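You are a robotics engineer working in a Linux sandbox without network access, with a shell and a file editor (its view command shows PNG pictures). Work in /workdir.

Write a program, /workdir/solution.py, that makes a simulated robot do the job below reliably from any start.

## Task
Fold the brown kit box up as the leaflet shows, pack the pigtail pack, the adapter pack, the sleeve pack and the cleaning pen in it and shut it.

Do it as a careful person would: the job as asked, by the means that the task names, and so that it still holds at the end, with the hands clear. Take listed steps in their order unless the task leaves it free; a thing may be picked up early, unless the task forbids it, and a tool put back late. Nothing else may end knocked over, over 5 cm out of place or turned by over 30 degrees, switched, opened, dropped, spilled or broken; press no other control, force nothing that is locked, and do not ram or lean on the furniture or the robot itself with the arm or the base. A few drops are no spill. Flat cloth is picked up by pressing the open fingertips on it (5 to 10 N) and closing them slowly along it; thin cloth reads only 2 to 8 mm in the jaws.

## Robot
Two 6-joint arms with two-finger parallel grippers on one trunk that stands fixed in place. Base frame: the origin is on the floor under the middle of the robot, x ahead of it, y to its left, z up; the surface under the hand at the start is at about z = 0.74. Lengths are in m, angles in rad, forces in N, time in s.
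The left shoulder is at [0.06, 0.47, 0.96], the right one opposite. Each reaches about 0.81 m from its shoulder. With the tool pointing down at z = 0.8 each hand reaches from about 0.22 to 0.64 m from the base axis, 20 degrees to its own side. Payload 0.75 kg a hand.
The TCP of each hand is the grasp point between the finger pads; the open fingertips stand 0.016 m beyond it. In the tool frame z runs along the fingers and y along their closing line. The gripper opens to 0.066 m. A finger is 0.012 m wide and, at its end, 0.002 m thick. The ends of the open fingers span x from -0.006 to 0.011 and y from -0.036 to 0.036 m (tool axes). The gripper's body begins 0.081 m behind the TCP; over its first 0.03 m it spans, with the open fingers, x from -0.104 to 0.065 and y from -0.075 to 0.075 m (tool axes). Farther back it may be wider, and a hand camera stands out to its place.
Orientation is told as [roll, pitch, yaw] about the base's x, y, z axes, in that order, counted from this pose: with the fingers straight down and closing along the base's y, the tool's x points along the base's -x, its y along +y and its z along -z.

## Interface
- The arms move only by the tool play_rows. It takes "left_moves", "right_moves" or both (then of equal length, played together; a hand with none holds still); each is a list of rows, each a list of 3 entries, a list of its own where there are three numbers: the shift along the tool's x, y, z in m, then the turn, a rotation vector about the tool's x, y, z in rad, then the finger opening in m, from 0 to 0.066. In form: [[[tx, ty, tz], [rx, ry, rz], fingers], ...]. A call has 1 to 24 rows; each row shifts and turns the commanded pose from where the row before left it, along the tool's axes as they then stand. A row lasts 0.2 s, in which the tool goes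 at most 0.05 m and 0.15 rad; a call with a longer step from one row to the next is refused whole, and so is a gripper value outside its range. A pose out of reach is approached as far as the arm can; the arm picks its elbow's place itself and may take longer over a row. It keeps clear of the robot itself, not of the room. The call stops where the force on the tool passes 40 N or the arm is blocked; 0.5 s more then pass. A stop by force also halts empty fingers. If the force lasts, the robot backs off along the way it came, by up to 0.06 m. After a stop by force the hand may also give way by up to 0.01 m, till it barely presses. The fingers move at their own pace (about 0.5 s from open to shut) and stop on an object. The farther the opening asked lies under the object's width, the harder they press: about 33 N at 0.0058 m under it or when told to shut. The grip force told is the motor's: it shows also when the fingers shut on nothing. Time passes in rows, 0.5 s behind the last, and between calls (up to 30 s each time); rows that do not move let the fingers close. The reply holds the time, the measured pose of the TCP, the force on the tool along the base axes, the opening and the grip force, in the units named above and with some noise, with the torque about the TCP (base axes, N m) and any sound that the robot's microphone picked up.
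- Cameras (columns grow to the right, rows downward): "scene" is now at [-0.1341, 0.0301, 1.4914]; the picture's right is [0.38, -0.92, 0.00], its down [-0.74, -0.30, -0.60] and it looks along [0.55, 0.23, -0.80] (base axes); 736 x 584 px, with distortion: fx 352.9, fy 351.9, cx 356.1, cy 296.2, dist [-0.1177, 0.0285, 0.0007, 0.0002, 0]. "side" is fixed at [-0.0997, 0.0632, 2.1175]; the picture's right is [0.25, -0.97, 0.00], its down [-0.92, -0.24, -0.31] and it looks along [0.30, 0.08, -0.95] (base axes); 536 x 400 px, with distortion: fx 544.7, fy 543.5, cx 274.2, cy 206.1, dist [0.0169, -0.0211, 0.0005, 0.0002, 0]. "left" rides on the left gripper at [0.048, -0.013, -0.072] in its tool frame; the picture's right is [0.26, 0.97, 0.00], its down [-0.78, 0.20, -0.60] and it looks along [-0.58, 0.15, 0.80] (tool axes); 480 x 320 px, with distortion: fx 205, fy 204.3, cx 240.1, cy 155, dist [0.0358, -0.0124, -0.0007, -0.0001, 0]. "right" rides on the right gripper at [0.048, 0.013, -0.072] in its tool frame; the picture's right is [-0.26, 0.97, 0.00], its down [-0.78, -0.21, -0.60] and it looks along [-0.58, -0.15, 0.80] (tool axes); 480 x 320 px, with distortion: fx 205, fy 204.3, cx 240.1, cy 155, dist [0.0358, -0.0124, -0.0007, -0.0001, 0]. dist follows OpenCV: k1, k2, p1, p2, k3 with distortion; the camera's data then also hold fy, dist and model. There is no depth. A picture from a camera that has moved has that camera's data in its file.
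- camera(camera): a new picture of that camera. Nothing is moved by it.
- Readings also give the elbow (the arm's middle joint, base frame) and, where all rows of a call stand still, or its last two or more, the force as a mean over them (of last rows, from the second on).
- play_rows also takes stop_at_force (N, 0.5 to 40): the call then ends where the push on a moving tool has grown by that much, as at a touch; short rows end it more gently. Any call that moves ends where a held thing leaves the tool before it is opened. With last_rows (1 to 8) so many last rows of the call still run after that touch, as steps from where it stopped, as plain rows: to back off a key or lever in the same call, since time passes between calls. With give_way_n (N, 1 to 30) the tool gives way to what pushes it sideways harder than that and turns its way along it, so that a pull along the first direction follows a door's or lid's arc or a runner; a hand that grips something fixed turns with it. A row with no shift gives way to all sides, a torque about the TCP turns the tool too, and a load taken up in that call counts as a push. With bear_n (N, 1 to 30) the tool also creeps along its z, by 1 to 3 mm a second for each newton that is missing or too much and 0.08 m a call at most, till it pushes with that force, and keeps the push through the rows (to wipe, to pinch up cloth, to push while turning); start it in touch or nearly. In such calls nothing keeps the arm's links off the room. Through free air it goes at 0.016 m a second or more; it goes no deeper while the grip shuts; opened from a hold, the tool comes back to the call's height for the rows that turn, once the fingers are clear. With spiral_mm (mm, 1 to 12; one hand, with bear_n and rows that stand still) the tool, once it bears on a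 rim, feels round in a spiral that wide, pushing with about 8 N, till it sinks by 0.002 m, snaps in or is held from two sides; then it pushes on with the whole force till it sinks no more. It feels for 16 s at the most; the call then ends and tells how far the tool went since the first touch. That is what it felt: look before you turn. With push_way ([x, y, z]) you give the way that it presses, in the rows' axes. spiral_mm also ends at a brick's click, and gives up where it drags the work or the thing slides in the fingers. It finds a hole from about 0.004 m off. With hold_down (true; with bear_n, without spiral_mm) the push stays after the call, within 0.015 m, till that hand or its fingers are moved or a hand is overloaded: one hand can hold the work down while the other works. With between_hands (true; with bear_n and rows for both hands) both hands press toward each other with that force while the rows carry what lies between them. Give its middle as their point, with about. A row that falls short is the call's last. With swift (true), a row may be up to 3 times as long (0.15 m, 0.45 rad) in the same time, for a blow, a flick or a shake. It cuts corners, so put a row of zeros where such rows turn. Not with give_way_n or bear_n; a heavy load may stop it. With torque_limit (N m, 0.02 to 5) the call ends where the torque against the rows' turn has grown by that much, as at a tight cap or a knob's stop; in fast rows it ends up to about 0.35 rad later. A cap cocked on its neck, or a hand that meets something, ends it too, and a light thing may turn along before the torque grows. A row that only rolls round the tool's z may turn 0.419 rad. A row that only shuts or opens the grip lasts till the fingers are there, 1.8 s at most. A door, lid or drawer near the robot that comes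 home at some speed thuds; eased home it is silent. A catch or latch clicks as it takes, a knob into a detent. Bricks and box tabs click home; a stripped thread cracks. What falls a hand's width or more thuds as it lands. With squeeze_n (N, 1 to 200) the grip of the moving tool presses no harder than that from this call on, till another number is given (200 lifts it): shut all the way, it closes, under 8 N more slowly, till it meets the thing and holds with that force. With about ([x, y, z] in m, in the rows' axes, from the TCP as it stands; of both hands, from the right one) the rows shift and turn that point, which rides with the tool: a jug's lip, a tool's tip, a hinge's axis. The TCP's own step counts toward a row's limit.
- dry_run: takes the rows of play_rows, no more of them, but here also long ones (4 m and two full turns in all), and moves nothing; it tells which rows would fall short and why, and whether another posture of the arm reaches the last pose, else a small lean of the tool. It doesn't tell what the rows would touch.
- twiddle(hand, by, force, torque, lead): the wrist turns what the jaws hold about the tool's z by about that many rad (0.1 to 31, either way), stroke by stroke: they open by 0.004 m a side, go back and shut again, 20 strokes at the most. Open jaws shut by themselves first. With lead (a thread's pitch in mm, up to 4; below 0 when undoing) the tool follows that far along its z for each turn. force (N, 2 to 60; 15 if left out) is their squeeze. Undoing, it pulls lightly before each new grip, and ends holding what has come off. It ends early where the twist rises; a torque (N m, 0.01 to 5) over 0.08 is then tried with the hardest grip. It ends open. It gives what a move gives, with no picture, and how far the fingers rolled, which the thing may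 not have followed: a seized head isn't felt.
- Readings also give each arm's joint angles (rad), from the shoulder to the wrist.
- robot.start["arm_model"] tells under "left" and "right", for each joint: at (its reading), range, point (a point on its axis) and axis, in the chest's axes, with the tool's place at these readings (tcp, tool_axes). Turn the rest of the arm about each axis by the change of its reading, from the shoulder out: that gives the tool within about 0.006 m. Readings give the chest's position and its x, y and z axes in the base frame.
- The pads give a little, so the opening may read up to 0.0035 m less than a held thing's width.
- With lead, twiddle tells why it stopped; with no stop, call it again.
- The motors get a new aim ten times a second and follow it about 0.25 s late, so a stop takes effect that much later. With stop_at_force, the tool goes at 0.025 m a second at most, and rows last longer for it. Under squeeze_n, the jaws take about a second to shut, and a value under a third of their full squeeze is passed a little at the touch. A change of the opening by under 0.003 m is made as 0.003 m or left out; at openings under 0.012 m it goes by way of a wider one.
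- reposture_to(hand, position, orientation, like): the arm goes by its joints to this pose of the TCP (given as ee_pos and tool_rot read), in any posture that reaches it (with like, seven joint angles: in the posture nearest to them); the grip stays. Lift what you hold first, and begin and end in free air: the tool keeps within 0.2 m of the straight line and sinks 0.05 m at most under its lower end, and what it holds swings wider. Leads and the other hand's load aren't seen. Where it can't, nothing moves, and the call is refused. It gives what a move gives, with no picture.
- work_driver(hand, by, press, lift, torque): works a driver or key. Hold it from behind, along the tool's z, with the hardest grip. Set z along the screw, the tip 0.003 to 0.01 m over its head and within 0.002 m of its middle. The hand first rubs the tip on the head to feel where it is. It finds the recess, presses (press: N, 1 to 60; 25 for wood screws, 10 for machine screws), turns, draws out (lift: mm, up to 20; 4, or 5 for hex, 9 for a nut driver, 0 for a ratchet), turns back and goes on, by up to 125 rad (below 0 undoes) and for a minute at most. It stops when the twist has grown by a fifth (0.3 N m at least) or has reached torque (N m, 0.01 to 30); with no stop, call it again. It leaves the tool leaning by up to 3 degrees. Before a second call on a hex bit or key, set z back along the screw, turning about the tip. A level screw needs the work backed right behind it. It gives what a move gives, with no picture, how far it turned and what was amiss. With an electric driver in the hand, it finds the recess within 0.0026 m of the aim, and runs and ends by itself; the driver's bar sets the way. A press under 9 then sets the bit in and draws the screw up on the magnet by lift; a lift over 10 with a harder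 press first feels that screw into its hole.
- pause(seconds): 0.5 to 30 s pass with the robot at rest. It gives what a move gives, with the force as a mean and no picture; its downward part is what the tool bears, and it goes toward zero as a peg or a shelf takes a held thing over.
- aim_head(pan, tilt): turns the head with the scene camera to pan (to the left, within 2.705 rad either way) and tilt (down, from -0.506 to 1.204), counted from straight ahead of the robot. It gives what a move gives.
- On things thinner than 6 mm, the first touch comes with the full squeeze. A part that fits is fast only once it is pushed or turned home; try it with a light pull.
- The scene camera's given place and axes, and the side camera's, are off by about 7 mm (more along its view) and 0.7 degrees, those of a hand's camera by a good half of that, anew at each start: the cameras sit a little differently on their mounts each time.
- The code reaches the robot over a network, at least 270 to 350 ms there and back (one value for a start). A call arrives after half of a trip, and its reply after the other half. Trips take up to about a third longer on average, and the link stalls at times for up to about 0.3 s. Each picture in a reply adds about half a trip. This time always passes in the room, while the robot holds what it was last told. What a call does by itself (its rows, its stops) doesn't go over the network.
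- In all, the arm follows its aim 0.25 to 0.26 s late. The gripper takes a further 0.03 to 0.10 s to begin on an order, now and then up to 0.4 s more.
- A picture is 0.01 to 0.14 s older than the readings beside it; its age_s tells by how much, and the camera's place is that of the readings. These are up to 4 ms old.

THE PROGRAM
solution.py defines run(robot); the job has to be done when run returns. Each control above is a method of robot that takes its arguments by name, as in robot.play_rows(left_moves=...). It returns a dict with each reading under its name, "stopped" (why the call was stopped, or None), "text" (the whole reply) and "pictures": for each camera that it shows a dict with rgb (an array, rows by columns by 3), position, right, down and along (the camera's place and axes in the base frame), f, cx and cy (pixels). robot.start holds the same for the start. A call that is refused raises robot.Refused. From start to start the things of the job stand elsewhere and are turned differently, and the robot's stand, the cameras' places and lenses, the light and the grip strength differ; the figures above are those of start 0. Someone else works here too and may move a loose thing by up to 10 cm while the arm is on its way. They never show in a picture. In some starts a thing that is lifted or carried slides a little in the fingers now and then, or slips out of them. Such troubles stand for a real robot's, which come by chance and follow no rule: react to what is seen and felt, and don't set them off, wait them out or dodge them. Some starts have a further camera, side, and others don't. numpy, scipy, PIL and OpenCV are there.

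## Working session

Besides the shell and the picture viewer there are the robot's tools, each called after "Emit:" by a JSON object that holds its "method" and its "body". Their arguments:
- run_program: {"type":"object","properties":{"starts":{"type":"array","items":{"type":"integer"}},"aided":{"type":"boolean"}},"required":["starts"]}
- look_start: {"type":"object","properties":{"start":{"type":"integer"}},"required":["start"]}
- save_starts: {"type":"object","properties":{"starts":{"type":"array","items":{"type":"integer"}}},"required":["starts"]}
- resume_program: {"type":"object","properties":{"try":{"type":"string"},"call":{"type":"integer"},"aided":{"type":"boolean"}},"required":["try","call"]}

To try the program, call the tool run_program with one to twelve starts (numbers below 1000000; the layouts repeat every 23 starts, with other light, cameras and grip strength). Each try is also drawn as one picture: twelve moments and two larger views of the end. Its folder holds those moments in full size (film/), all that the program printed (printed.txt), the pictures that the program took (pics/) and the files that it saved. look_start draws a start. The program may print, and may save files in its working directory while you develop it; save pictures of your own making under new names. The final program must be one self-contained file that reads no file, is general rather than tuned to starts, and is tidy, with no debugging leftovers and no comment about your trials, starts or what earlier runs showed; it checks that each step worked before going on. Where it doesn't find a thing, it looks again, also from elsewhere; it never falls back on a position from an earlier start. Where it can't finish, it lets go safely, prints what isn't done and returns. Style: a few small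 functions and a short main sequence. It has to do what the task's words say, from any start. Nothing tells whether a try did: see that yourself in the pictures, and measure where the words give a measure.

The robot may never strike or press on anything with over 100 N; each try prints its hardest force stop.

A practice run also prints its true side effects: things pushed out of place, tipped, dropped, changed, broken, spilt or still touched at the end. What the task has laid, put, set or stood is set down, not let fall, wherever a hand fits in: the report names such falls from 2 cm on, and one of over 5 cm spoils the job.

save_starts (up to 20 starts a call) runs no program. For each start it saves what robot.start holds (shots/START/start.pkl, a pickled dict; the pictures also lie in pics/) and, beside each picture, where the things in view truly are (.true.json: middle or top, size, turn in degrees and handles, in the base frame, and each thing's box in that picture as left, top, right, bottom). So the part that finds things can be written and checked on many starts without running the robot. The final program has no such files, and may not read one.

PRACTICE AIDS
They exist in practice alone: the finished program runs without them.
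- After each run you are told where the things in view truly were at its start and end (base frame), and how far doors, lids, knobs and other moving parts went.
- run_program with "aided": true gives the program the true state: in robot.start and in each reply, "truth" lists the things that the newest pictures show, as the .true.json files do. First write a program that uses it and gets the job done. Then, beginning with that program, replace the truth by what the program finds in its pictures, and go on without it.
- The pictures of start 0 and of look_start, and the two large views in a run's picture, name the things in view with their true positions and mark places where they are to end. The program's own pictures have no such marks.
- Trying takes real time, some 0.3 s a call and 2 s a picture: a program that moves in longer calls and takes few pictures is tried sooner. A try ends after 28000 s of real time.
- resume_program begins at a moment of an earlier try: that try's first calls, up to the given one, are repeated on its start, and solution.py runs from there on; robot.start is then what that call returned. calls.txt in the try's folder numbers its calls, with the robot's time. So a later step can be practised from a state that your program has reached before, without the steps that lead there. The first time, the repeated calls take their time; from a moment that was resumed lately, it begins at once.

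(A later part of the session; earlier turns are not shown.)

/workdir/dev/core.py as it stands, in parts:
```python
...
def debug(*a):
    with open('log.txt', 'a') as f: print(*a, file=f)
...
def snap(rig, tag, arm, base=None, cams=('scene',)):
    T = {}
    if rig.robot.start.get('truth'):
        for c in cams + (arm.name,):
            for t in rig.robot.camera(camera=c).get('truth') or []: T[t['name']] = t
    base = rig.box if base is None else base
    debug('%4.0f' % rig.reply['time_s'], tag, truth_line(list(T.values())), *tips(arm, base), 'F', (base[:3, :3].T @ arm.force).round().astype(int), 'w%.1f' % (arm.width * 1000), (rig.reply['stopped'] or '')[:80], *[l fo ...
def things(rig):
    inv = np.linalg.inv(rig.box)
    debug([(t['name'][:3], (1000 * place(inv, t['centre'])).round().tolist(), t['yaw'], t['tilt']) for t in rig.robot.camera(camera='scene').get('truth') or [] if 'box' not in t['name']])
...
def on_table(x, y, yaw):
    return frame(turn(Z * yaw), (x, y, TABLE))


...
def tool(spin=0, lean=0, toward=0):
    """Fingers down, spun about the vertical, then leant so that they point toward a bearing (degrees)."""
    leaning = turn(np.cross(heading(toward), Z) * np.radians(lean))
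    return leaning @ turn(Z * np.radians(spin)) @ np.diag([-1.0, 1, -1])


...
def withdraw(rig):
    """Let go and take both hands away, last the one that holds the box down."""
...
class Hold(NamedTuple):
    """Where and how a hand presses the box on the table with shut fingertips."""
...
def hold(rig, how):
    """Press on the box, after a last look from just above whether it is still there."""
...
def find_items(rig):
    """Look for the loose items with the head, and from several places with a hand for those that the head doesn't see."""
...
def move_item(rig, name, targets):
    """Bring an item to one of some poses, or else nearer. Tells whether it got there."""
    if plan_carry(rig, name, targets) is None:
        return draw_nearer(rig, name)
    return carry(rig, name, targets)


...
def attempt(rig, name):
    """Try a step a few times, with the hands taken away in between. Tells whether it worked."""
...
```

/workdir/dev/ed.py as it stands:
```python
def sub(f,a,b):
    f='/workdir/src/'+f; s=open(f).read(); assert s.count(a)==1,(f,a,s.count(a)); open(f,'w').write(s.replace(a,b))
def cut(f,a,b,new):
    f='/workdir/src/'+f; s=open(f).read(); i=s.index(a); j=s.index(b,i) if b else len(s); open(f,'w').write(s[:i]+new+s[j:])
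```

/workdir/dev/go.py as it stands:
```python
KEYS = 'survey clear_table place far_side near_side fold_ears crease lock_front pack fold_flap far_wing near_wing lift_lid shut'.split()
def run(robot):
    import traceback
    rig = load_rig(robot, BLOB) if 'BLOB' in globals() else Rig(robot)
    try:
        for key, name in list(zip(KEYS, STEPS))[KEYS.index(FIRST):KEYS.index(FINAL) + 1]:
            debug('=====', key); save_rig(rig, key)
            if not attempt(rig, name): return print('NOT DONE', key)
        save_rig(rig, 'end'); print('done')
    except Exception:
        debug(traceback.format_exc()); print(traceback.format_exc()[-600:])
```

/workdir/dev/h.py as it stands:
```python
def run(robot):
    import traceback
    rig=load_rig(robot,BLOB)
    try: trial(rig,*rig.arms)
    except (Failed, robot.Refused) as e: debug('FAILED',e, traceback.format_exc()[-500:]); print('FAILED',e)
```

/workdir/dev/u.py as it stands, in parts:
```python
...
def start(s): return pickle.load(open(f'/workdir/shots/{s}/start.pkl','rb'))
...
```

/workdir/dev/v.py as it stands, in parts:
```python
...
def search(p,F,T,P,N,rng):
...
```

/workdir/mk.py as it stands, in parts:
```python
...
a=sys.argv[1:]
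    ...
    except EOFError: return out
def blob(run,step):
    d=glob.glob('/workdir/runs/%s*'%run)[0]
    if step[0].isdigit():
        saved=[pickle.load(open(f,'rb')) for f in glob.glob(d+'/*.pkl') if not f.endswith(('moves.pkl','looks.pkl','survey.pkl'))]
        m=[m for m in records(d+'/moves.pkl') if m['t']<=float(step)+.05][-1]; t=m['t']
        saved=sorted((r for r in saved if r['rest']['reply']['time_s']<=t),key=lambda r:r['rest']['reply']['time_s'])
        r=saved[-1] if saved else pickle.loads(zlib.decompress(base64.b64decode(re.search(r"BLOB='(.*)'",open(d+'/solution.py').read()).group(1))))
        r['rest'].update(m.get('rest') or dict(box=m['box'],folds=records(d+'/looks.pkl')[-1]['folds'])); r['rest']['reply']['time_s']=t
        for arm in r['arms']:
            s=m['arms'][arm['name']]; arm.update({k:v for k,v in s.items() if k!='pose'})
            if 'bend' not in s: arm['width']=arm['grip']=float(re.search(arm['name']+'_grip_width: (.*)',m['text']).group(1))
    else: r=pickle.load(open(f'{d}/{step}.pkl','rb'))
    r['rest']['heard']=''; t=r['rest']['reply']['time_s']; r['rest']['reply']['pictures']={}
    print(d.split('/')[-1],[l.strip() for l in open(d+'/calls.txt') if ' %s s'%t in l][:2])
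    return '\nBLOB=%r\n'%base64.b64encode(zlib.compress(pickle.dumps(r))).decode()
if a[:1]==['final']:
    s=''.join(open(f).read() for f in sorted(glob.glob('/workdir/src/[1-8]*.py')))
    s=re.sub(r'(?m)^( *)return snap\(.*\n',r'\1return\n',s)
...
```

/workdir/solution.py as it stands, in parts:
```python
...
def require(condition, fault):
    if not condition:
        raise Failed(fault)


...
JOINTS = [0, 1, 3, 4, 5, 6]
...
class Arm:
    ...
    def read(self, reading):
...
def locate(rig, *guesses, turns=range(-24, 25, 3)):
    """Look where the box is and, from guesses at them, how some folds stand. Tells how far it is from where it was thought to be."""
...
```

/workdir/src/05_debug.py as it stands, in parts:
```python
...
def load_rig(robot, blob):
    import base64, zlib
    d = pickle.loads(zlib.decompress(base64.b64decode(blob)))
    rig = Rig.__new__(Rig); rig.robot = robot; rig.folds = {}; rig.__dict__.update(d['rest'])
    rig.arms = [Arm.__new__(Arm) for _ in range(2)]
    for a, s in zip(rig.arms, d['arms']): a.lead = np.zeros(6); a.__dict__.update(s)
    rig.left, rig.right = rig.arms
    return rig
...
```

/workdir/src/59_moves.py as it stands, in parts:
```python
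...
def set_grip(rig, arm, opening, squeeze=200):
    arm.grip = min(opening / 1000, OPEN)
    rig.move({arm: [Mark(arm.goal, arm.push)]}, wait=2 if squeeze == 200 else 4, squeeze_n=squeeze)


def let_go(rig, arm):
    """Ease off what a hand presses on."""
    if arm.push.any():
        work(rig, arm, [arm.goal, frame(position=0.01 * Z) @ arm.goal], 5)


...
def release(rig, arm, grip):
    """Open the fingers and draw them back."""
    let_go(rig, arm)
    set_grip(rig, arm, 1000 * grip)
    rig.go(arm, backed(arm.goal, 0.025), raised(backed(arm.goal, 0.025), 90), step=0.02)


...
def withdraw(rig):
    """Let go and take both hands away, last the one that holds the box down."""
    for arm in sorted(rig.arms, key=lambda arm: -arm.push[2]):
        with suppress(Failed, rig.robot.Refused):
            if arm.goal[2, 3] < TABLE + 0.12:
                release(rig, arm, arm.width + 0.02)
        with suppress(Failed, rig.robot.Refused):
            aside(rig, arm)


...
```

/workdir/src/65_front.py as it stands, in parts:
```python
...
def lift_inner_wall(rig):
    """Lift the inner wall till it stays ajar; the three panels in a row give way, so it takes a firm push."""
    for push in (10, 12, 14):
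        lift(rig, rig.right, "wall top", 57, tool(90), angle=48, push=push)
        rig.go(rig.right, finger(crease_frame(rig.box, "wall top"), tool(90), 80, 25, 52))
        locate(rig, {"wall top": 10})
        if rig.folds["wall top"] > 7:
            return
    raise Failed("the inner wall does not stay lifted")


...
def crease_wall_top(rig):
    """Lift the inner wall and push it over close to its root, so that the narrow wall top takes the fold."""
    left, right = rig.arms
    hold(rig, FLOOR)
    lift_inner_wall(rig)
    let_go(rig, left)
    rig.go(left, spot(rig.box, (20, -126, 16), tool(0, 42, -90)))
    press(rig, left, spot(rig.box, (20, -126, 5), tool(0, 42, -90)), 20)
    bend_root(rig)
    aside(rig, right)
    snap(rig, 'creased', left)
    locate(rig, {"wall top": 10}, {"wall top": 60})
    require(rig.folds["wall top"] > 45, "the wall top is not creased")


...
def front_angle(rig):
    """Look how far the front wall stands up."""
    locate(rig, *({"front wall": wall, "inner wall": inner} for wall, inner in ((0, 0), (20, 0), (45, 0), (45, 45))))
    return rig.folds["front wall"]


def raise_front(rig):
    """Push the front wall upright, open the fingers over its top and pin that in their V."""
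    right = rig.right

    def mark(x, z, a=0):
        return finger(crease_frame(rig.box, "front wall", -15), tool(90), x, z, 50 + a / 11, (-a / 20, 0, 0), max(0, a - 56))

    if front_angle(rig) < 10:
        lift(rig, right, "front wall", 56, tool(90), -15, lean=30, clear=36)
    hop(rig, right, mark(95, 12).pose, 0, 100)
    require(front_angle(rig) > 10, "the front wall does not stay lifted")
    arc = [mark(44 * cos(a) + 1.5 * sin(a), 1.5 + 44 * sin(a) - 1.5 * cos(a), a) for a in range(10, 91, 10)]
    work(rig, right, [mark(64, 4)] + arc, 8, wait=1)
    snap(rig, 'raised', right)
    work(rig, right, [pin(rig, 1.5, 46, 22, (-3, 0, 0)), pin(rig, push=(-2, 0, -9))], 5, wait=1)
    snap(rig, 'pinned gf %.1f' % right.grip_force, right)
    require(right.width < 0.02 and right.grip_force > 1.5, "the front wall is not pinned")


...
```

```bash
cd /workdir/dev; python3 - <<'E'
from ed import *
sub('65_front.py','''    locate(rig, *({"front wall": wall, "inner wall": inner} for wall, inner in ((0, 0), (20, 0), (45, 0), (45, 45))))
''','''    locate(rig, *({"front wall": angle} for angle in (0, 22, 48)))
''')
sub('65_front.py','''    locate(rig, {"wall top": 10}, {"wall top": 60})
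''','''    locate(rig, *({"wall top": angle} for angle in (10, 35, 60)))
''')
sub('65_front.py','if front_angle(rig) < 10:','if front_angle(rig) < 8:')
sub('65_front.py','require(front_angle(rig) > 10,','require(front_angle(rig) >= 8,')
sub('65_front.py','''        locate(rig, {"wall top": 10})
''','''        locate(rig, {"wall top": 10}, {"wall top": 35})
''')
sub('05_debug.py','''    d = pickle.loads(zlib.decompress(base64.b64decode(blob)))
''','''    d = min((pickle.loads(zlib.decompress(base64.b64decode(b))) for b in blob.split(',')), key=lambda d: sum(np.abs(np.array(robot.start[a['name'] + '_joint angles'])[JOINTS] - a['q']).sum() for a in d['arms']))
''')
E
cd ..; python3 - <<'E'
s=open('mk.py').read()
s=s.replace("def blob(run,step):","def blob(runs,step): return '\\nBLOB=%r\\n'%','.join(one(*(r.split(':')+[step])[:2]) for r in runs.split(','))\ndef one(run,step):")
s=s.replace("return '\\nBLOB=%r\\n'%base64.b64encode(zlib.compress(pickle.dumps(r))).decode()","return base64.b64encode(zlib.compress(pickle.dumps(r))).decode()")
s=s.replace("""r=saved[-1] if saved else pickle.loads(zlib.decompress(base64.b64decode(re.search(r"BLOB='(.*)'",open(d+'/solution.py').read()).group(1))))""","""r=saved[-1] if saved else pickle.loads(zlib.decompress(base64.b64decode(re.search(r"BLOB='(.*)'",open(d+'/solution.py').read()).group(1).split(',')[0])))""")
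open('mk.py','w').write(s)
E
./mk.py crease lock_front 102_start51,102_start49,102_start47 lock_front
```

```text
102_start51 ['193 365.7 s play_rows']
102_start49 ['193 373.2 s play_rows']
102_start47 ['183 340.9 s play_rows']
```

Emit:
{"method": "resume_program", "body": {"try": "102_start51", "call": 193, "aided": true}}

```text
start 51: the program ran to its end; ended at 548 s after 105 calls; force stops 0; side effects: none; picture: runs/104_start51/film.png
truly, at the start (base frame, m): brown kit box middle [0.323, 0.05, 0.741], turned -24.0 degrees; pigtail pack middle [0.492, -0.23, 0.75], turned -60.0 degrees; brown kit box inside top [0.323, 0.051, 0.743], turned -24.0 degrees; adapter pack middle [0.23, -0.307, 0.751], turned -36.0 degrees; sleeve pack middle [0.379, -0.344, 0.749], turned 175.0 degrees; cleaning pen middle [0.367, -0.213, 0.749], turned 2.0 degrees; brown kit box right side middle [0.43, 0.001, 0.741], turned to 0.0 degrees (shut 90.0, open 0.0); brown kit box front wall middle [0.274, -0.058, 0.741], turned to -0.0 degrees (shut 90.0, open 0.0); brown kit box right front ear middle [0.382, -0.106, 0.741], turned to -0.0 degrees (shut 90.0, open 0.0); brown kit box wall top middle [0.262, -0.086, 0.741], turned to -0.0 degrees (shut 90.0, open 0.0); brown kit box inner wall middle [0.25, -0.112, 0.741], turned to -0.0 degrees (shut 90.0, open 0.0); brown kit box back wall middle [0.371, 0.157, 0.741], turned to -0.0 degrees (shut 90.0, open 0.0); brown kit box left side middle [0.215, 0.098, 0.741], turned to 0.0 degrees (shut 90.0, open 0.0); brown kit box right back ear middle [0.479, 0.108, 0.741], turned to 0.0 degrees (shut 90.0, open 0.0); brown kit box left front ear middle [0.167, -0.009, 0.741], turned to -0.0 degrees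 (shut 90.0, open 0.0); brown kit box left back ear middle [0.263, 0.205, 0.741], turned to 0.0 degrees (shut 90.0, open 0.0)
truly, at the end (base frame, m): brown kit box middle [0.357, 0.179, 0.742], turned -3.0 degrees; pigtail pack middle [0.492, -0.23, 0.75], turned -60.0 degrees; brown kit box inside top [0.357, 0.181, 0.743], turned -3.0 degrees; adapter pack middle [0.23, -0.307, 0.751], turned -36.0 degrees; sleeve pack middle [0.379, -0.344, 0.749], turned 175.0 degrees; cleaning pen middle [0.367, -0.213, 0.749], turned 2.0 degrees; brown kit box left back ear middle [0.299, 0.27, 0.769], turned to 90.6 degrees (shut 90.0, open 0.0); brown kit box left lid wing middle [0.262, 0.419, 0.742], turned to 0.1 degrees (shut 90.0, open 0.0); brown kit box left side middle [0.265, 0.184, 0.768], turned to 89.1 degrees (shut 90.0, open 0.0); brown kit box lid middle [0.369, 0.41, 0.741], turned to 0.0 degrees (shut 90.0, open 0.0); brown kit box back wall middle [0.363, 0.297, 0.742], turned to -0.0 degrees (shut 90.0, open 0.0); brown kit box right back ear middle [0.424, 0.262, 0.769], turned to 94.5 degrees (shut 90.0, open 0.0); brown kit box lid flap middle [0.375, 0.518, 0.742], turned to 0.1 degrees (shut 90.0, open 0.0); brown kit box wall top middle [0.352, 0.091, 0.795], turned to 87.8 degrees (shut 90.0, open 0.0); brown kit box right lid wing middle [0.477, 0.408, 0.742], turned to 0.1 degrees (shut 90.0, open 0.0); brown kit box right side middle [0.448, 0.174, 0.768], turned to 89.1 degrees (shut 90.0, open 0.0)
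truly, parts that move: brown kit box right side turns from 90 (shut) to 0 (open) degrees: 0 at the start, 0 to 125.1 on the way, 89.1 at the end; brown kit box front wall turns from 90 (shut) to 0 (open) degrees: -0 at the start, -0.4 to 92.3 on the way, 89.5 at the end; brown kit box right front ear turns from 90 (shut) to 0 (open) degrees: -0 at the start, -0 to 120 on the way, 89.6 at the end; brown kit box wall top turns from 90 (shut) to 0 (open) degrees: -0 at the start, -0.1 to 93.2 on the way, 87.8 at the end; brown kit box inner wall turns from 90 (shut) to 0 (open) degrees: -0 at the start, -0.1 to 110.3 on the way, 91.4 at the end; brown kit box back wall turns from 90 (shut) to 0 (open) degrees: -0 at the start, -1.5 to 0.1 on the way, -0 at the end; brown kit box left side turns from 90 (shut) to 0 (open) degrees: 0 at the start, 0 to 132.1 on the way, 89.1 at the end; brown kit box right back ear turns from 90 (shut) to 0 (open) degrees: 0 at the start, 0 to 171.7 on the way, 94.5 at the end
done
```

```bash
cd /workdir; dev/l 104
```

```text
## 104_start51
===== crease
located [0.362 0.195] -0.6 {} [(275, 4138)] [0.357 0.197 -1] RBe=95 Rs=68 LBe=91 Ls=72 RFe=65 LFe=63
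 390 seated gf 6.3 shift -3.2 [0.354 0.194 -1] [53  2  0] [-5  2  5] F [15 -1 -2] w58.2 
 393 lifted gf 2.4 [0.354 0.199 0] IW=48 WT=16 [21  3 48] [-36   1  55] F [17 -3  4] w56.7 
 397 set [0.354 0.198 -1] IW=22 WT=2 [71  2  9] [15  3 13] F [ 2 -2  2] w56.1 
located [0.358 0.195] -0.5 {'wall top': 14} [(239, 4037), (233, 4032)] [0.354 0.198 -1] IW=16
 414 under gf 0.7 [0.353 0.197 -1] IW=22 [25  3  3] [-10   3  47] F [ 7 -4  4] w56.1 
 418 root gf 0.9 [0.354 0.197 -1] IW=49 WT=77 LFe=67 [-9 -4 23] [-43  -5  67] F [19 -5 11] w56.4 
 426 creased [0.354 0.197 -1] WT=40 IW=26 LFe=63 [  19 -127    3] F [-2  0 29] w0.0 
located [0.359 0.194] -0.7 {'wall top': 64} [(193, 3392), (195, 3559), (248, 3637)] [0.354 0.197 -1]
===== lock_front
located [0.358 0.194] -0.7 {'front wall': 0} [(243, 3786), (184, 3735), (194, 3312)] [0.354 0.197 -1]
 457 seated gf 2.4 shift -6.9 [0.350 0.189 -1] FW=12 [48 -6  3] [-1 -7 32] F [ 3  3 -4] w57.0 
 461 lifted gf 1.7 [0.349 0.188 -2] FW=52 LFe=69 Ls=65 RFe=69 Rs=64 [ 29 -10  32] [-20 -11  60] F [ 7 -2 -3] w56.4 
 465 set [0.349 0.188 -2] WT=36 FW=18 LFe=63 RFe=65 [96  2 10] [47  2 37] F [-1  0  3] w56.1 
located [0.355 0.185] -1.6 {'front wall': 13} [(242, 3781), (239, 3781), (203, 3419)] [0.349 0.188 -2] IW=23
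 477 raised [0.349 0.188 -2] FW=89 LFe=103 RFe=104 [-20 -92  42] [-20 -74  70] F [ -3 -12   4] w33.9 
 480 pinned gf 7.7 [0.349 0.188 -2] WT=40 FW=92 IW=18 LFe=112 RFe=113 [-19 -90  47] [-19 -82  60] F [ 2  3 16] w15.3 
 494 side [0.350 0.188 -2] WT=48 Ls=87 LFe=90 [-18 -91  47] [-18 -83  60] F [-3 -2 17] w15.3 
 504 side [0.349 0.188 -2] WT=66 Rs=88 FW=89 IW=22 RFe=90 [-18 -92  44] [-18 -84  56] F [-2 -2 15] w15.0 
 515 64 [0.351 0.186 -3 tilt 1] WT=93 IW=67 [19 -4 34] [-21  -3  17] F [-7 -5  6] w44.1 
 523 eased gf 3.9 [0.350 0.182 -5] WT=72 IW=109 [ 39 -99  30] [ 40 -82  23] F [-3  2  3] w17.7 
 527 pressed [0.350 0.182 -5] WT=84 IW=97 [-24 -91  40] [-24 -81  55] F [ 0  1 27] w17.1  heard: click, click
   STOP 530.6 stopped in row 5 (left hand): the held thing left the tool; the commanded pose is now the measured one
 546 rolled [0.357 0.179 -3] WT=88 [-104  176  326] [-96 190 325] F [ 1 -1 -1] w15.9 
located [0.36  0.178] -3.6 {'front wall': 90} [(296, 3696), (206, 3440)] [0.357 0.179 -3]
```

```bash
cd /workdir/dev; python3 - <<'E'
from ed import *
sub('59_moves.py','''    let_go(rig, arm)
    set_grip(rig, arm, 1000 * grip)
''','''    set_grip(rig, arm, 1000 * grip)
    let_go(rig, arm)
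''')
sub('59_moves.py','release(rig, arm, arm.width + 0.02)','release(rig, arm, arm.width + 0.02 * (arm.width > 0.001))')
E
cd ..; ./mk.py crease lock_front 102_start49,102_start47 lock_front
```

```text
102_start49 ['193 373.2 s play_rows']
102_start47 ['183 340.9 s play_rows']
```

Emit:
{"method": "resume_program", "body": {"try": "102_start49", "call": 193, "aided": true}}

```text
start 49: the program ran to its end; ended at 566 s after 106 calls; force stops 0; side effects: none; picture: runs/105_start49/film.png
truly, at the start (base frame, m): brown kit box middle [0.367, 0.067, 0.741], turned 31.0 degrees; pigtail pack middle [0.535, -0.273, 0.75], turned 49.0 degrees; brown kit box inside top [0.366, 0.069, 0.743], turned 31.0 degrees; adapter pack middle [0.379, -0.199, 0.751], turned 112.0 degrees; sleeve pack middle [0.635, -0.193, 0.749], turned -166.0 degrees; cleaning pen middle [0.477, -0.171, 0.749], turned -129.0 degrees; brown kit box left side middle [0.266, 0.007, 0.741], turned to 0.0 degrees (shut 90.0, open 0.0); brown kit box left back ear middle [0.206, 0.108, 0.741], turned to 0.0 degrees (shut 90.0, open 0.0); brown kit box left front ear middle [0.326, -0.094, 0.741], turned to -0.0 degrees (shut 90.0, open 0.0); brown kit box back wall middle [0.307, 0.169, 0.741], turned to -0.0 degrees (shut 90.0, open 0.0); brown kit box inner wall middle [0.458, -0.085, 0.741], turned to -0.0 degrees (shut 90.0, open 0.0); brown kit box wall top middle [0.443, -0.06, 0.741], turned to -0.0 degrees (shut 90.0, open 0.0); brown kit box front wall middle [0.428, -0.034, 0.741], turned to -0.0 degrees (shut 90.0, open 0.0); brown kit box left lid wing middle [0.154, 0.214, 0.741], turned to 0.0 degrees (shut 90.0, open 0.0); brown kit box right side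 middle [0.469, 0.128, 0.741], turned to -0.0 degrees (shut 90.0, open 0.0); brown kit box lid middle [0.249, 0.266, 0.741], turned to -0.0 degrees (shut 90.0, open 0.0)
truly, at the end (base frame, m): brown kit box middle [0.348, 0.183, 0.742], turned -2.0 degrees; pigtail pack middle [0.535, -0.273, 0.75], turned 49.0 degrees; brown kit box inside top [0.348, 0.185, 0.743], turned -2.0 degrees; adapter pack middle [0.379, -0.199, 0.751], turned 112.0 degrees; sleeve pack middle [0.635, -0.193, 0.749], turned -166.0 degrees; cleaning pen middle [0.477, -0.171, 0.749], turned -129.0 degrees; brown kit box left back ear middle [0.288, 0.272, 0.768], turned to 92.5 degrees (shut 90.0, open 0.0); brown kit box left lid wing middle [0.247, 0.421, 0.742], turned to 0.0 degrees (shut 90.0, open 0.0); brown kit box lid middle [0.355, 0.414, 0.741], turned to 0.1 degrees (shut 90.0, open 0.0); brown kit box back wall middle [0.351, 0.301, 0.742], turned to -0.1 degrees (shut 90.0, open 0.0); brown kit box left side middle [0.256, 0.186, 0.768], turned to 89.6 degrees (shut 90.0, open 0.0); brown kit box right back ear middle [0.413, 0.268, 0.768], turned to 94.1 degrees (shut 90.0, open 0.0); brown kit box lid flap middle [0.358, 0.523, 0.742], turned to 0.2 degrees (shut 90.0, open 0.0); brown kit box right lid wing middle [0.463, 0.415, 0.742], turned to 0.1 degrees (shut 90.0, open 0.0); brown kit box wall top middle [0.345, 0.095, 0.794], turned to 92.9 degrees (shut 90.0, open 0.0); brown kit box right side middle [0.44, 0.181, 0.768], turned to 89.6 degrees (shut 90.0, open 0.0)
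truly, parts that move: brown kit box left side turns from 90 (shut) to 0 (open) degrees: 0 at the start, 0 to 133 on the way, 89.6 at the end; brown kit box left back ear turns from 90 (shut) to 0 (open) degrees: 0 at the start, 0 to 169.7 on the way, 92.5 at the end; brown kit box left front ear turns from 90 (shut) to 0 (open) degrees: -0 at the start, -0 to 117.1 on the way, 89.6 at the end; brown kit box back wall turns from 90 (shut) to 0 (open) degrees: -0 at the start, -1.4 to 0.2 on the way, -0.1 at the end; brown kit box inner wall turns from 90 (shut) to 0 (open) degrees: -0 at the start, -0.1 to 109.9 on the way, 86.3 at the end; brown kit box wall top turns from 90 (shut) to 0 (open) degrees: -0 at the start, -0.1 to 94.2 on the way, 92.9 at the end; brown kit box front wall turns from 90 (shut) to 0 (open) degrees: -0 at the start, -0.7 to 90.5 on the way, 89.5 at the end; brown kit box left lid wing turns from 90 (shut) to 0 (open) degrees: 0 at the start, 0 to 0.1 on the way, 0 at the end
done
```

Emit:
{"method": "resume_program", "body": {"try": "102_start47", "call": 183, "aided": true}}

```text
start 47: the program ran to its end; ended at 541 s after 115 calls; force stops 0; side effects: none; picture: runs/106_start47/film.png
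truly, at the start (base frame, m): brown kit box middle [0.419, 0.138, 0.741], turned -15.0 degrees; pigtail pack middle [0.556, -0.209, 0.75], turned 132.0 degrees; brown kit box inside top [0.42, 0.14, 0.743], turned -15.0 degrees; adapter pack middle [0.514, -0.115, 0.751], turned -15.0 degrees; sleeve pack middle [0.373, -0.144, 0.749], turned -89.0 degrees; cleaning pen middle [0.264, -0.143, 0.749], turned -105.0 degrees; brown kit box left side middle [0.305, 0.169, 0.741], turned to 0.0 degrees (shut 90.0, open 0.0); brown kit box left front ear middle [0.275, 0.055, 0.741], turned to -0.0 degrees (shut 90.0, open 0.0); brown kit box front wall middle [0.389, 0.024, 0.741], turned to -0.0 degrees (shut 90.0, open 0.0); brown kit box wall top middle [0.381, -0.005, 0.741], turned to -0.0 degrees (shut 90.0, open 0.0); brown kit box inner wall middle [0.374, -0.033, 0.741], turned to -0.0 degrees (shut 90.0, open 0.0); brown kit box left back ear middle [0.335, 0.282, 0.741], turned to 0.0 degrees (shut 90.0, open 0.0); brown kit box back wall middle [0.449, 0.253, 0.741], turned to -0.0 degrees (shut 90.0, open 0.0); brown kit box right side middle [0.534, 0.108, 0.741], turned to 0.0 degrees (shut 90.0, open 0.0); brown kit box right front ear middle [0.503, -0.005, 0.741], turned to -0.0 degrees (shut 90.0, open 0.0); brown kit box right back ear middle [0.563, 0.222, 0.741], turned to 0.0 degrees (shut 90.0, open 0.0)
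truly, at the end (base frame, m): brown kit box middle [0.354, 0.187, 0.742], turned -4.0 degrees; pigtail pack middle [0.556, -0.209, 0.75], turned 132.0 degrees; brown kit box inside top [0.354, 0.189, 0.743], turned -4.0 degrees; adapter pack middle [0.514, -0.115, 0.751], turned -15.0 degrees; sleeve pack middle [0.373, -0.144, 0.749], turned -89.0 degrees; cleaning pen middle [0.264, -0.143, 0.749], turned -105.0 degrees; brown kit box left back ear middle [0.297, 0.278, 0.768], turned to 92.1 degrees (shut 90.0, open 0.0); brown kit box left lid wing middle [0.261, 0.428, 0.742], turned to 0.1 degrees (shut 90.0, open 0.0); brown kit box left side middle [0.262, 0.193, 0.768], turned to 89.3 degrees (shut 90.0, open 0.0); brown kit box back wall middle [0.361, 0.305, 0.742], turned to -0.0 degrees (shut 90.0, open 0.0); brown kit box right back ear middle [0.421, 0.27, 0.768], turned to 93.8 degrees (shut 90.0, open 0.0); brown kit box lid middle [0.368, 0.418, 0.741], turned to 0.0 degrees (shut 90.0, open 0.0); brown kit box wall top middle [0.348, 0.099, 0.795], turned to 90.0 degrees (shut 90.0, open 0.0); brown kit box lid flap middle [0.375, 0.526, 0.742], turned to 0.0 degrees (shut 90.0, open 0.0); brown kit box left front ear middle [0.286, 0.103, 0.768], turned to 89.6 degrees (shut 90.0, open 0.0); brown kit box right side middle [0.445, 0.182, 0.768], turned to 89.3 degrees (shut 90.0, open 0.0)
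truly, parts that move: brown kit box left side turns from 90 (shut) to 0 (open) degrees: 0 at the start, 0 to 128.5 on the way, 89.3 at the end; brown kit box left front ear turns from 90 (shut) to 0 (open) degrees: -0 at the start, -0 to 116.9 on the way, 89.6 at the end; brown kit box front wall turns from 90 (shut) to 0 (open) degrees: -0 at the start, -0.1 to 90.5 on the way, 89.5 at the end; brown kit box wall top turns from 90 (shut) to 0 (open) degrees: -0 at the start, -0.1 to 90 on the way, 90 at the end; brown kit box inner wall turns from 90 (shut) to 0 (open) degrees: -0 at the start, -0 to 109.1 on the way, 89.3 at the end; brown kit box left back ear turns from 90 (shut) to 0 (open) degrees: 0 at the start, 0 to 170.7 on the way, 92.1 at the end; brown kit box back wall turns from 90 (shut) to 0 (open) degrees: -0 at the start, -0.9 to 0.2 on the way, -0 at the end; brown kit box right side turns from 90 (shut) to 0 (open) degrees: 0 at the start, 0 to 124 on the way, 89.3 at the end
done
```

```bash
cd /workdir; dev/l 105 | grep -v "^located"; dev/l 106 | grep -v "^located"; grep squeezed runs/10[456]*/log.txt
```

```text
## 105_start49
===== crease
 399 seated gf 5.5 shift -5.8 [0.350 0.198 1] [51  0  0] [-7 -1  6] F [11  2 -2] w58.3 
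 403 lifted gf 2.5 [0.350 0.204 1] IW=38 WT=25 [18  1 49] [-38  -1  56] F [17 -3  4] w56.8 
 407 set [0.350 0.204 1] IW=15 WT=8 [69  0 11] [14  0 15] F [1 0 3] w55.6 
 424 under gf 0.2 [0.350 0.203 1] IW=15 [24  1  5] [-11   1  49] F [ 5 -4  4] w55.7 
 428 root gf 0.8 [0.350 0.203 1] IW=32 WT=89 [-12 -12  23] [-47 -14  67] F [10 -1  5] w56.0 
 437 creased [0.350 0.203 1] WT=47 IW=17 [  19 -128    4] F [ 1 -2 24] w0.0 
===== lock_front
 469 seated gf 3.0 shift -4.4 [0.345 0.194 0] FW=6 WT=55 [50 -4  3] [ 1 -5 32] F [11  0 -1] w57.2 
 473 lifted gf 1.6 [0.344 0.196 0] WT=47 FW=52 LFe=70 Ls=65 RFe=69 Rs=64 [29 -5 40] [-20  -7  69] F [10 -4 -2] w56.4 
 477 set [0.344 0.196 0] WT=42 FW=18 LFe=63 RFe=63 [93  1 10] [45  1 38] F [-1  0  3] w55.7 
 490 raised [0.344 0.195 0] IW=14 FW=87 LFe=102 RFe=102 [-22 -90  45] [-22 -71  74] F [ -4 -11   5] w34.5 
 494 pinned gf 6.8 [0.344 0.195 0] WT=48 FW=90 LFe=110 RFe=111 [-21 -88  49] [-21 -79  63] F [-1  1 17] w16.6 
 509 side [0.344 0.196 0] WT=56 Ls=86 IW=12 LFe=89 [-21 -88  48] [-22 -79  62] F [ 0 -1 17] w16.9 
 519 side [0.344 0.196 0] WT=82 Rs=88 FW=86 IW=17 RFe=90 [-21 -90  44] [-21 -82  58] F [-1 -1 14] w16.0 
 530 64 [0.347 0.192 -2 tilt 1] WT=94 FW=89 IW=64 Ls=90 [20 -4 34] [-21  -4  17] F [-7 -5  5] w44.4 
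 539 eased gf 3.5 [0.345 0.187 -2] WT=73 IW=107 [ 37 -99  28] [ 38 -82  20] F [1 1 4] w19.1 
 544 pressed [0.345 0.187 -2] WT=87 IW=94 [-26 -88  41] [-26 -78  57] F [ 2  8 22] w19.1  heard: click, click
 564 rolled [0.348 0.183 -2] WT=93 [-102  164  322] [-83 198 322] F [ 1 -1 -4] w39.2 
## 106_start47
===== crease
 365 seated gf 7.2 shift -4.7 [0.358 0.192 -1] [52  1  1] [-6  1  7] F [ 7  5 -3] w59.0 
 369 lifted gf 0.2 [0.358 0.194 -1] IW=16 [  1 -29  50] [-54 -32  58] F [13 -7  1] w55.8 
 382 seated gf 7.6 shift -5.9 [0.359 0.197 -1] [51  0 -1] [-8  0  5] F [13  1 -1] w59.8 
 385 lifted gf 1.2 [0.359 0.199 -1] IW=38 WT=14 FW=22 [  8 -18  48] [-48 -21  56] F [16 -5  0] w56.5 
 389 set [0.359 0.199 -1] IW=18 WT=3 FW=7 [67  2 14] [11  2 18] F [-2  2  4] w56.2 
 406 under gf 0.6 [0.358 0.200 -1] FW=0 IW=23 WT=5 [25  3  8] [-10   3  52] F [ 7 -5  2] w56.2 
 410 root gf 0.3 [0.358 0.200 -1] IW=38 WT=86 LFe=66 RFe=66 [-16 -20  27] [-50 -21  72] F [12 -3  6] w56.5 
 418 creased [0.358 0.200 -1] WT=45 IW=19 RFe=62 LFe=62 [  18 -128    2] F [-3  1 28] w0.0 
===== lock_front
 449 seated gf 2.8 shift -6.2 [0.354 0.192 -1] FW=13 [49 -8  3] [-1 -9 31] F [ 8  1 -4] w57.2 
 452 lifted gf 1.2 [0.352 0.191 -2] FW=62 LFe=74 Ls=63 RFe=74 Rs=61 [ 26 -13  40] [-23 -14  68] F [11 -4 -2] w56.9 
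 456 set [0.351 0.191 -2] WT=41 FW=22 LFe=62 RFe=62 [94  4 15] [45  4 42] F [ 1 -1  2] w56.2 
 468 raised [0.351 0.191 -2] WT=35 IW=16 FW=88 LFe=101 RFe=102 [-21 -92  47] [-21 -73  76] F [ -3 -11   3] w34.6 
 472 pinned gf 5.8 [0.351 0.191 -2] WT=46 LFe=108 RFe=108 [-19 -92  47] [-19 -83  61] F [-3 -2 14] w16.6 
 486 side [0.352 0.191 -3] WT=50 Ls=84 LFe=89 [-19 -92  47] [-19 -83  61] F [-3 -1 13] w16.6 
 496 side [0.351 0.191 -2] WT=68 Rs=87 LFe=93 RFe=90 [-19 -92  46] [-19 -85  57] F [-2 -2 14] w13.3 
 506 64 [0.354 0.188 -4 tilt 1] WT=89 IW=66 LFe=90 Ls=89 [20 -5 35] [-21  -4  18] F [-8 -6  4] w43.9 
 515 eased gf 4.2 [0.351 0.188 -4] WT=72 IW=108 [ 37 -98  31] [ 38 -83  25] F [ 1 -1  3] w16.6 
 519 pressed [0.351 0.188 -4] WT=83 FW=90 IW=97 [-25 -90  40] [-25 -80  55] F [-1  4 22] w18.4  heard: click, click
 539 rolled [0.354 0.187 -4] WT=90 Rs=89 [-107  154  326] [-89 187 325] F [ 2 -1 -2] w36.7 
runs/104_start51/log.txt:   squeezed -2 0.0168 18.9
runs/105_start49/log.txt:   squeezed -2 0.0177 15.7
runs/106_start47/log.txt:   squeezed -2 0.0158 19.6
```

```bash
cd /workdir; cd dev; python3 - <<'E'
from ed import *
sub('65_front.py','for push in (10, 12, 14):','for push in (7, 10, 12):')
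E
cd ..; cat > dev/e51.py <<'E'
def trial(rig,L,R):
    if rig.reply['time_s']>300:
        attempt(rig,"lock the front wall")
    else:
        for k in range(5):
            find_items(rig); things(rig)
            if move_item(rig,"sleeve pack",[on_table(0.33,-0.06,a) for a in (0,np.pi,np.pi/2,-np.pi/2)]): break
        withdraw(rig); things(rig)
E
./mk.py dev/e51.py 102_start47:535,102_start52:131.3 0; tail -3 runs/102_start47/calls.txt
```

```text
102_start47 ['296 534.8 s play_rows']
102_start52 ['72 131.0 s play_rows']
296 534.8 s play_rows
297 535.1 s camera
298 535.6 s camera
```

Emit:
{"method": "resume_program", "body": {"try": "102_start52", "call": 72, "aided": true}}

```text
start 52: the program ran to its end; ended at 213 s after 45 calls; force stops 0; side effects: none; picture: runs/107_start52/film.png
truly, at the start (base frame, m): brown kit box middle [0.318, 0.203, 0.741], turned 25.0 degrees; pigtail pack middle [0.599, -0.069, 0.75], turned 142.0 degrees; brown kit box inside top [0.317, 0.205, 0.743], turned 25.0 degrees; adapter pack middle [0.494, -0.012, 0.751], turned 74.0 degrees; sleeve pack middle [0.241, -0.071, 0.749], turned 107.0 degrees; cleaning pen middle [0.378, -0.127, 0.749], turned 47.0 degrees; brown kit box right side middle [0.425, 0.254, 0.741], turned to 0.0 degrees (shut 90.0, open 0.0); brown kit box right front ear middle [0.475, 0.147, 0.741], turned to -0.0 degrees (shut 90.0, open 0.0); brown kit box front wall middle [0.368, 0.096, 0.741], turned to -0.0 degrees (shut 90.0, open 0.0); brown kit box wall top middle [0.381, 0.069, 0.741], turned to -0.0 degrees (shut 90.0, open 0.0); brown kit box inner wall middle [0.393, 0.043, 0.741], turned to -0.0 degrees (shut 90.0, open 0.0); brown kit box right back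 ear middle [0.375, 0.36, 0.741], turned to 0.0 degrees (shut 90.0, open 0.0); brown kit box back wall middle [0.268, 0.31, 0.741], turned to -0.0 degrees (shut 90.0, open 0.0); leaflet middle [0.674, 0.215, 0.873], turned -94.0 degrees; brown kit box left side middle [0.211, 0.153, 0.741], turned to 0.0 degrees (shut 90.0, open 0.0); brown kit box left front ear middle [0.261, 0.047, 0.741], turned to -0.0 degrees (shut 90.0, open 0.0)
truly, at the end (base frame, m): brown kit box middle [0.318, 0.203, 0.741], turned 25.0 degrees; pigtail pack middle [0.599, -0.069, 0.75], turned 142.0 degrees; brown kit box inside top [0.317, 0.205, 0.743], turned 25.0 degrees; adapter pack middle [0.422, -0.176, 0.751], turned 44.0 degrees; sleeve pack middle [0.333, -0.065, 0.749], turned 89.0 degrees; cleaning pen middle [0.378, -0.127, 0.749], turned 47.0 degrees; brown kit box back wall middle [0.268, 0.31, 0.741], turned to -0.0 degrees (shut 90.0, open 0.0); brown kit box lid middle [0.22, 0.413, 0.741], turned to -0.0 degrees (shut 90.0, open 0.0); brown kit box right back ear middle [0.375, 0.36, 0.741], turned to 0.0 degrees (shut 90.0, open 0.0); brown kit box right lid wing middle [0.316, 0.462, 0.741], turned to 0.0 degrees (shut 90.0, open 0.0); brown kit box left back ear middle [0.161, 0.26, 0.741], turned to 0.0 degrees (shut 90.0, open 0.0); brown kit box lid flap middle [0.173, 0.511, 0.741], turned to 0.0 degrees (shut 90.0, open 0.0); brown kit box right side middle [0.425, 0.254, 0.741], turned to 0.0 degrees (shut 90.0, open 0.0); brown kit box left side middle [0.211, 0.153, 0.741], turned to 0.0 degrees (shut 90.0, open 0.0); brown kit box front wall middle [0.368, 0.096, 0.741], turned to -0.0 degrees (shut 90.0, open 0.0); brown kit box right front ear middle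 [0.475, 0.147, 0.741], turned to -0.0 degrees (shut 90.0, open 0.0)
truly, parts that move: brown kit box right side turns from 90 (shut) to 0 (open) degrees: 0 at the start, 0 to 0 on the way, 0 at the end; brown kit box right front ear turns from 90 (shut) to 0 (open) degrees: -0 at the start, -0 to -0 on the way, -0 at the end; brown kit box front wall turns from 90 (shut) to 0 (open) degrees: -0 at the start, -0 to -0 on the way, -0 at the end; brown kit box wall top turns from 90 (shut) to 0 (open) degrees: -0 at the start, -0 to -0 on the way, -0 at the end; brown kit box inner wall turns from 90 (shut) to 0 (open) degrees: -0 at the start, -0 to -0 on the way, -0 at the end; brown kit box right back ear turns from 90 (shut) to 0 (open) degrees: 0 at the start, 0 to 0 on the way, 0 at the end; brown kit box back wall turns from 90 (shut) to 0 (open) degrees: -0 at the start, -0 to -0 on the way, -0 at the end; brown kit box left side turns from 90 (shut) to 0 (open) degrees: 0 at the start, 0 to 0 on the way, 0 at the end
```

```bash
cd /workdir; cat runs/107*/log.txt | cut -c1-220
```

```text
   cle [(0.58, array([ 0.366, -0.129,  0.853])), (0.0, array([ 0.415, -0.164,  0.613]))]
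   ada [(0.58, array([ 0.424, -0.171,  0.793])), (0.28, array([ 0.396, -0.126, -1.052]))]
   pig [(0.59, array([ 0.6  , -0.062, -0.653])), (0.59, array([ 0.6  , -0.062, -0.653]))]
   sle [(0.0, array([ 0.398, -0.357,  0.684]))]
   cle [(0.74, array([ 0.364, -0.133,  0.802]))]
   ada []
   pig [(0.25, array([ 0.232, -0.326, -1.571])), (0.22, array([ 0.27 , -0.388,  1.591]))]
   sle [(0.2, array([ 0.189, -0.131, -1.361]))]
   cle [(0.76, array([ 0.361, -0.137,  0.853])), (0.0, array([ 0.405, -0.166,  0.733]))]
   ada [(0.6, array([ 0.414, -0.172,  0.793]))]
   pig [(0.34, array([ 0.225, -0.339, -1.591])), (0.24, array([ 0.264, -0.415, -1.631]))]
   sle [(0.26, array([ 0.188, -0.134, -1.321]))]
   cle [(0.39, array([ 0.364, -0.123,  0.902]))]
   ada []
   pig []
   sle []
   cle [(0.8, array([ 0.367, -0.131,  0.802])), (0.0, array([ 0.424, -0.18 ,  0.862]))]
   ada [(0.63, array([ 0.417, -0.169,  0.813]))]
   pig [(0.3, array([ 0.328, -0.337, -1.571])), (0.26, array([ 0.328, -0.364, -1.531]))]
   sle [(0.29, array([ 0.193, -0.131, -1.341])), (0.0, array([ 0.554, -0.042, -1.601]))]
   cle [(0.37, array([ 0.368, -0.135,  0.733]))]
   ada [(0.4, array([ 0.416, -0.178,  0.853])), (0.36, array([ 0.42 , -0.176,  0.664]))]
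   pig [(0.67, array([ 0.59 , -0.062, -0.564])), (0.29, array([ 0.321, -0.335, -1.551]))]
   sle [(0.24, array([ 0.191, -0.131, -1.341]))]
items {'cle': array([ 0.366, -0.129,  0.853]), 'ada': array([ 0.424, -0.171,  0.793]), 'pig': array([ 0.6  , -0.062, -0.653]), 'sle': array([ 0.193, -0.131, -1.341])}
[('pig', [135.0, -372.0, 10.0], 142.0, 0), ('ada', [-71.0, -391.0, 11.0], 44.0, 0), ('sle', [-259.0, -252.0, 9.0], 103.0, 0), ('cle', [-89.0, -328.0, 9.0], 47.0, 0)]
   pressed right 7 2.5 [ 0.  -1.2 11.4]
 172 drawn [0.318 0.203 25] [-205 -272   19] F [-8 -1  9] w0.0 
   cle [(0.57, array([ 0.365, -0.128,  0.833])), (0.0, array([ 0.417, -0.162,  0.653]))]
   ada [(0.59, array([ 0.424, -0.171,  0.813])), (0.28, array([ 0.396, -0.126, -1.072]))]
   pig [(0.6, array([ 0.601, -0.062, -0.653])), (0.6, array([ 0.6  , -0.062, -0.653]))]
   sle [(0.58, array([ 0.249, -0.129, -1.361])), (0.01, array([ 0.393, -0.332, -1.571]))]
items {'cle': array([ 0.365, -0.128,  0.833]), 'ada': array([ 0.424, -0.171,  0.813]), 'pig': array([ 0.601, -0.062, -0.653]), 'sle': array([ 0.249, -0.129, -1.361])}
[('pig', [135.0, -372.0, 10.0], 142.0, 0), ('ada', [-71.0, -391.0, 11.0], 44.0, 0), ('sle', [-208.0, -275.0, 9.0], 102.0, 0), ('cle', [-89.0, -328.0, 9.0], 47.0, 0)]
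   cle [(0.37, array([ 0.37 , -0.128,  0.733])), (0.35, array([ 0.363, -0.113, -1.651]))]
   ada []
   pig [(0.25, array([ 0.269, -0.35 , -1.591])), (0.24, array([ 0.271, -0.394, -1.591]))]
   sle [(0.65, array([ 0.246, -0.13 , -1.341])), (0.24, array([ 0.327, -0.255, -0.025]))]
 191 at item [0.318 0.203 25] [  0 -26  10] [ 0 28  2] F [-1  2  2] w54.0 
 195 gripped [0.318 0.203 25] [  0 -18   7] [ 0 16  2] F [ 3 -2  4] w34.6 
 201 put [0.318 0.203 25] [-117 -240    6] [ -87 -254    6] F [-1 -1  4] w33.2 
[('pig', [135.0, -372.0, 10.0], 142.0, 0), ('ada', [-71.0, -391.0, 11.0], 44.0, 0), ('sle', [-102.0, -252.0, 9.0], 89.0, 0), ('cle', [-89.0, -328.0, 9.0], 47.0, 0)]
```

Emit:
{"method": "resume_program", "body": {"try": "102_start47", "call": 296, "aided": true}}

```text
start 47: the program ran to its end; ended at 640 s after 63 calls; force stops 1, the hardest at 50 N; side effects: none; picture: runs/108_start47/film.png
truly, at the start (base frame, m): brown kit box middle [0.419, 0.138, 0.741], turned -15.0 degrees; pigtail pack middle [0.556, -0.209, 0.75], turned 132.0 degrees; brown kit box inside top [0.42, 0.14, 0.743], turned -15.0 degrees; adapter pack middle [0.514, -0.115, 0.751], turned -15.0 degrees; sleeve pack middle [0.373, -0.144, 0.749], turned -89.0 degrees; cleaning pen middle [0.264, -0.143, 0.749], turned -105.0 degrees; brown kit box left side middle [0.305, 0.169, 0.741], turned to 0.0 degrees (shut 90.0, open 0.0); brown kit box left front ear middle [0.275, 0.055, 0.741], turned to -0.0 degrees (shut 90.0, open 0.0); brown kit box front wall middle [0.389, 0.024, 0.741], turned to -0.0 degrees (shut 90.0, open 0.0); brown kit box wall top middle [0.381, -0.005, 0.741], turned to -0.0 degrees (shut 90.0, open 0.0); brown kit box inner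 wall middle [0.374, -0.033, 0.741], turned to -0.0 degrees (shut 90.0, open 0.0); brown kit box left back ear middle [0.335, 0.282, 0.741], turned to 0.0 degrees (shut 90.0, open 0.0); brown kit box back wall middle [0.449, 0.253, 0.741], turned to -0.0 degrees (shut 90.0, open 0.0); brown kit box right side middle [0.534, 0.108, 0.741], turned to 0.0 degrees (shut 90.0, open 0.0); brown kit box right front ear middle [0.503, -0.005, 0.741], turned to -0.0 degrees (shut 90.0, open 0.0); brown kit box right back ear middle [0.563, 0.222, 0.741], turned to 0.0 degrees (shut 90.0, open 0.0)
truly, at the end (base frame, m): brown kit box middle [0.369, 0.216, 0.742], turned -7.0 degrees; pigtail pack middle [0.556, -0.209, 0.75], turned 132.0 degrees; brown kit box inside top [0.369, 0.217, 0.743], turned -7.0 degrees; adapter pack middle [0.514, -0.115, 0.751], turned -15.0 degrees; sleeve pack middle [0.373, -0.144, 0.749], turned -89.0 degrees; cleaning pen middle [0.264, -0.143, 0.749], turned -105.0 degrees; brown kit box left back ear middle [0.317, 0.31, 0.769], turned to 91.8 degrees (shut 90.0, open 0.0); brown kit box left side middle [0.278, 0.227, 0.768], turned to 88.9 degrees (shut 90.0, open 0.0); brown kit box left lid wing middle [0.289, 0.462, 0.742], turned to 0.1 degrees (shut 90.0, open 0.0); brown kit box back wall middle [0.383, 0.333, 0.741], turned to -0.0 degrees (shut 90.0, open 0.0); brown kit box right back ear middle [0.441, 0.294, 0.769], turned to 93.4 degrees (shut 90.0, open 0.0); brown kit box lid middle [0.396, 0.445, 0.741], turned to 0.0 degrees (shut 90.0, open 0.0); brown kit box wall top middle [0.359, 0.128, 0.795], turned to 80.4 degrees (shut 90.0, open 0.0); brown kit box inner wall middle [0.359, 0.132, 0.77], turned to 98.7 degrees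 (shut 90.0, open 0.0); brown kit box right side middle [0.46, 0.205, 0.768], turned to 88.9 degrees (shut 90.0, open 0.0); brown kit box front wall middle [0.358, 0.125, 0.768], turned to 89.5 degrees (shut 90.0, open 0.0)
truly, parts that move: brown kit box left side turns from 90 (shut) to 0 (open) degrees: 0 at the start, 0 to 90 on the way, 88.9 at the end; brown kit box left front ear turns from 90 (shut) to 0 (open) degrees: -0 at the start, -0 to 106.9 on the way, 89.5 at the end; brown kit box front wall turns from 90 (shut) to 0 (open) degrees: -0 at the start, -0 to 90.5 on the way, 89.5 at the end; brown kit box wall top turns from 90 (shut) to 0 (open) degrees: -0 at the start, -0 to 97.1 on the way, 80.4 at the end; brown kit box inner wall turns from 90 (shut) to 0 (open) degrees: -0 at the start, -0 to 104.8 on the way, 98.7 at the end; brown kit box left back ear turns from 90 (shut) to 0 (open) degrees: 0 at the start, 0 to 92.2 on the way, 91.8 at the end; brown kit box back wall turns from 90 (shut) to 0 (open) degrees: -0 at the start, -1.4 to 2.1 on the way, -0 at the end; brown kit box right side turns from 90 (shut) to 0 (open) degrees: 0 at the start, 0 to 90 on the way, 88.9 at the end
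```

```bash
cd /workdir; dev/l 108
```

```text
## 108_start47
located [0.36  0.212] -4.8 {} [(159, 3286)] [0.365 0.213 -4] Ls=71 IW=36 FW=50 LFe=73 LBe=92 Rs=71 WT=58 RBe=94
located [0.36  0.212] -4.7 {'front wall': 51} [(152, 3286), (154, 3585), (223, 3670)] [0.365 0.213 -4]
located [0.36  0.212] -4.7 {'front wall': 51} [(153, 3288), (162, 3586), (223, 3669)] [0.365 0.213 -4]
 566 raised [0.365 0.213 -4] WT=40 IW=29 FW=88 LFe=106 [-22 -92  44] [-23 -73  73] F [ -4 -12   3] w34.9 
 569 pinned gf 7.4 [0.365 0.213 -4] IW=24 [-20 -91  47] [-21 -82  61] F [ 0  0 15] w16.6 
 583 side [0.365 0.213 -4] WT=48 Ls=84 [-21 -92  46] [-21 -83  61] F [-1 -1 14] w16.9 
 592 side [0.365 0.213 -4] WT=71 Rs=86 IW=29 LFe=91 [-20 -93  44] [-20 -84  57] F [-2 -1 12] w15.5 
 603 64 [0.367 0.211 -5 tilt 1] WT=88 IW=68 Rs=89 Ls=89 [18 -3 33] [-23  -3  17] F [-6 -5  6] w44.3 
 614 eased gf 5.6 [0.368 0.212 -7] WT=80 IW=100 [ 39 -99  28] [ 40 -82  22] F [ 4 -3 -2] w17.3  heard: click, click
 618 pressed [0.368 0.213 -7] [-23 -93  40] [-23 -84  54] F [-2 -4 24] w17.3 
 638 rolled [0.369 0.216 -7] [-120  124  322] [-104  158  322] F [ 2  0 -1] w37.1 
located [0.365 0.218] -7.4 {'front wall': 90} [(266, 3875), (217, 3643)] [0.369 0.216 -7]
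```

```bash
cd /workdir; cat > dev/e52.py <<'E'
def trial(rig,L,R):
    locate(rig)
    snap(rig,'start',R)
    for y in (-89,-86):
        hold(rig,Hold("right",(0,y,57),tool(0,35,90),15))
        snap(rig,'pressed %d'%y,R)
        let_go(rig,R)
        snap(rig,'free',R)
    withdraw(rig)
    debug([(t['name'],t.get('now')) for t in rig.robot.camera(camera='scene')['truth'] if 'wall' in t['name']])
E
python3 - <<'E'
import re
s=open('/workdir/mk.py').read()
s=s.replace(""".group(1).split(',')[0])))""",""".group(1).split(',')[int(__import__('os').environ.get('K',0))])))""")
open('/workdir/mk.py','w').write(s)
E
./mk.py dev/e52.py 108_start47 638.5; tail -4 runs/108_start47/calls.txt
```

```text
108_start47 ['356 638.3 s play_rows']
356 638.3 s play_rows
357 638.6 s camera
358 639.2 s camera
359 639.7 s camera
```

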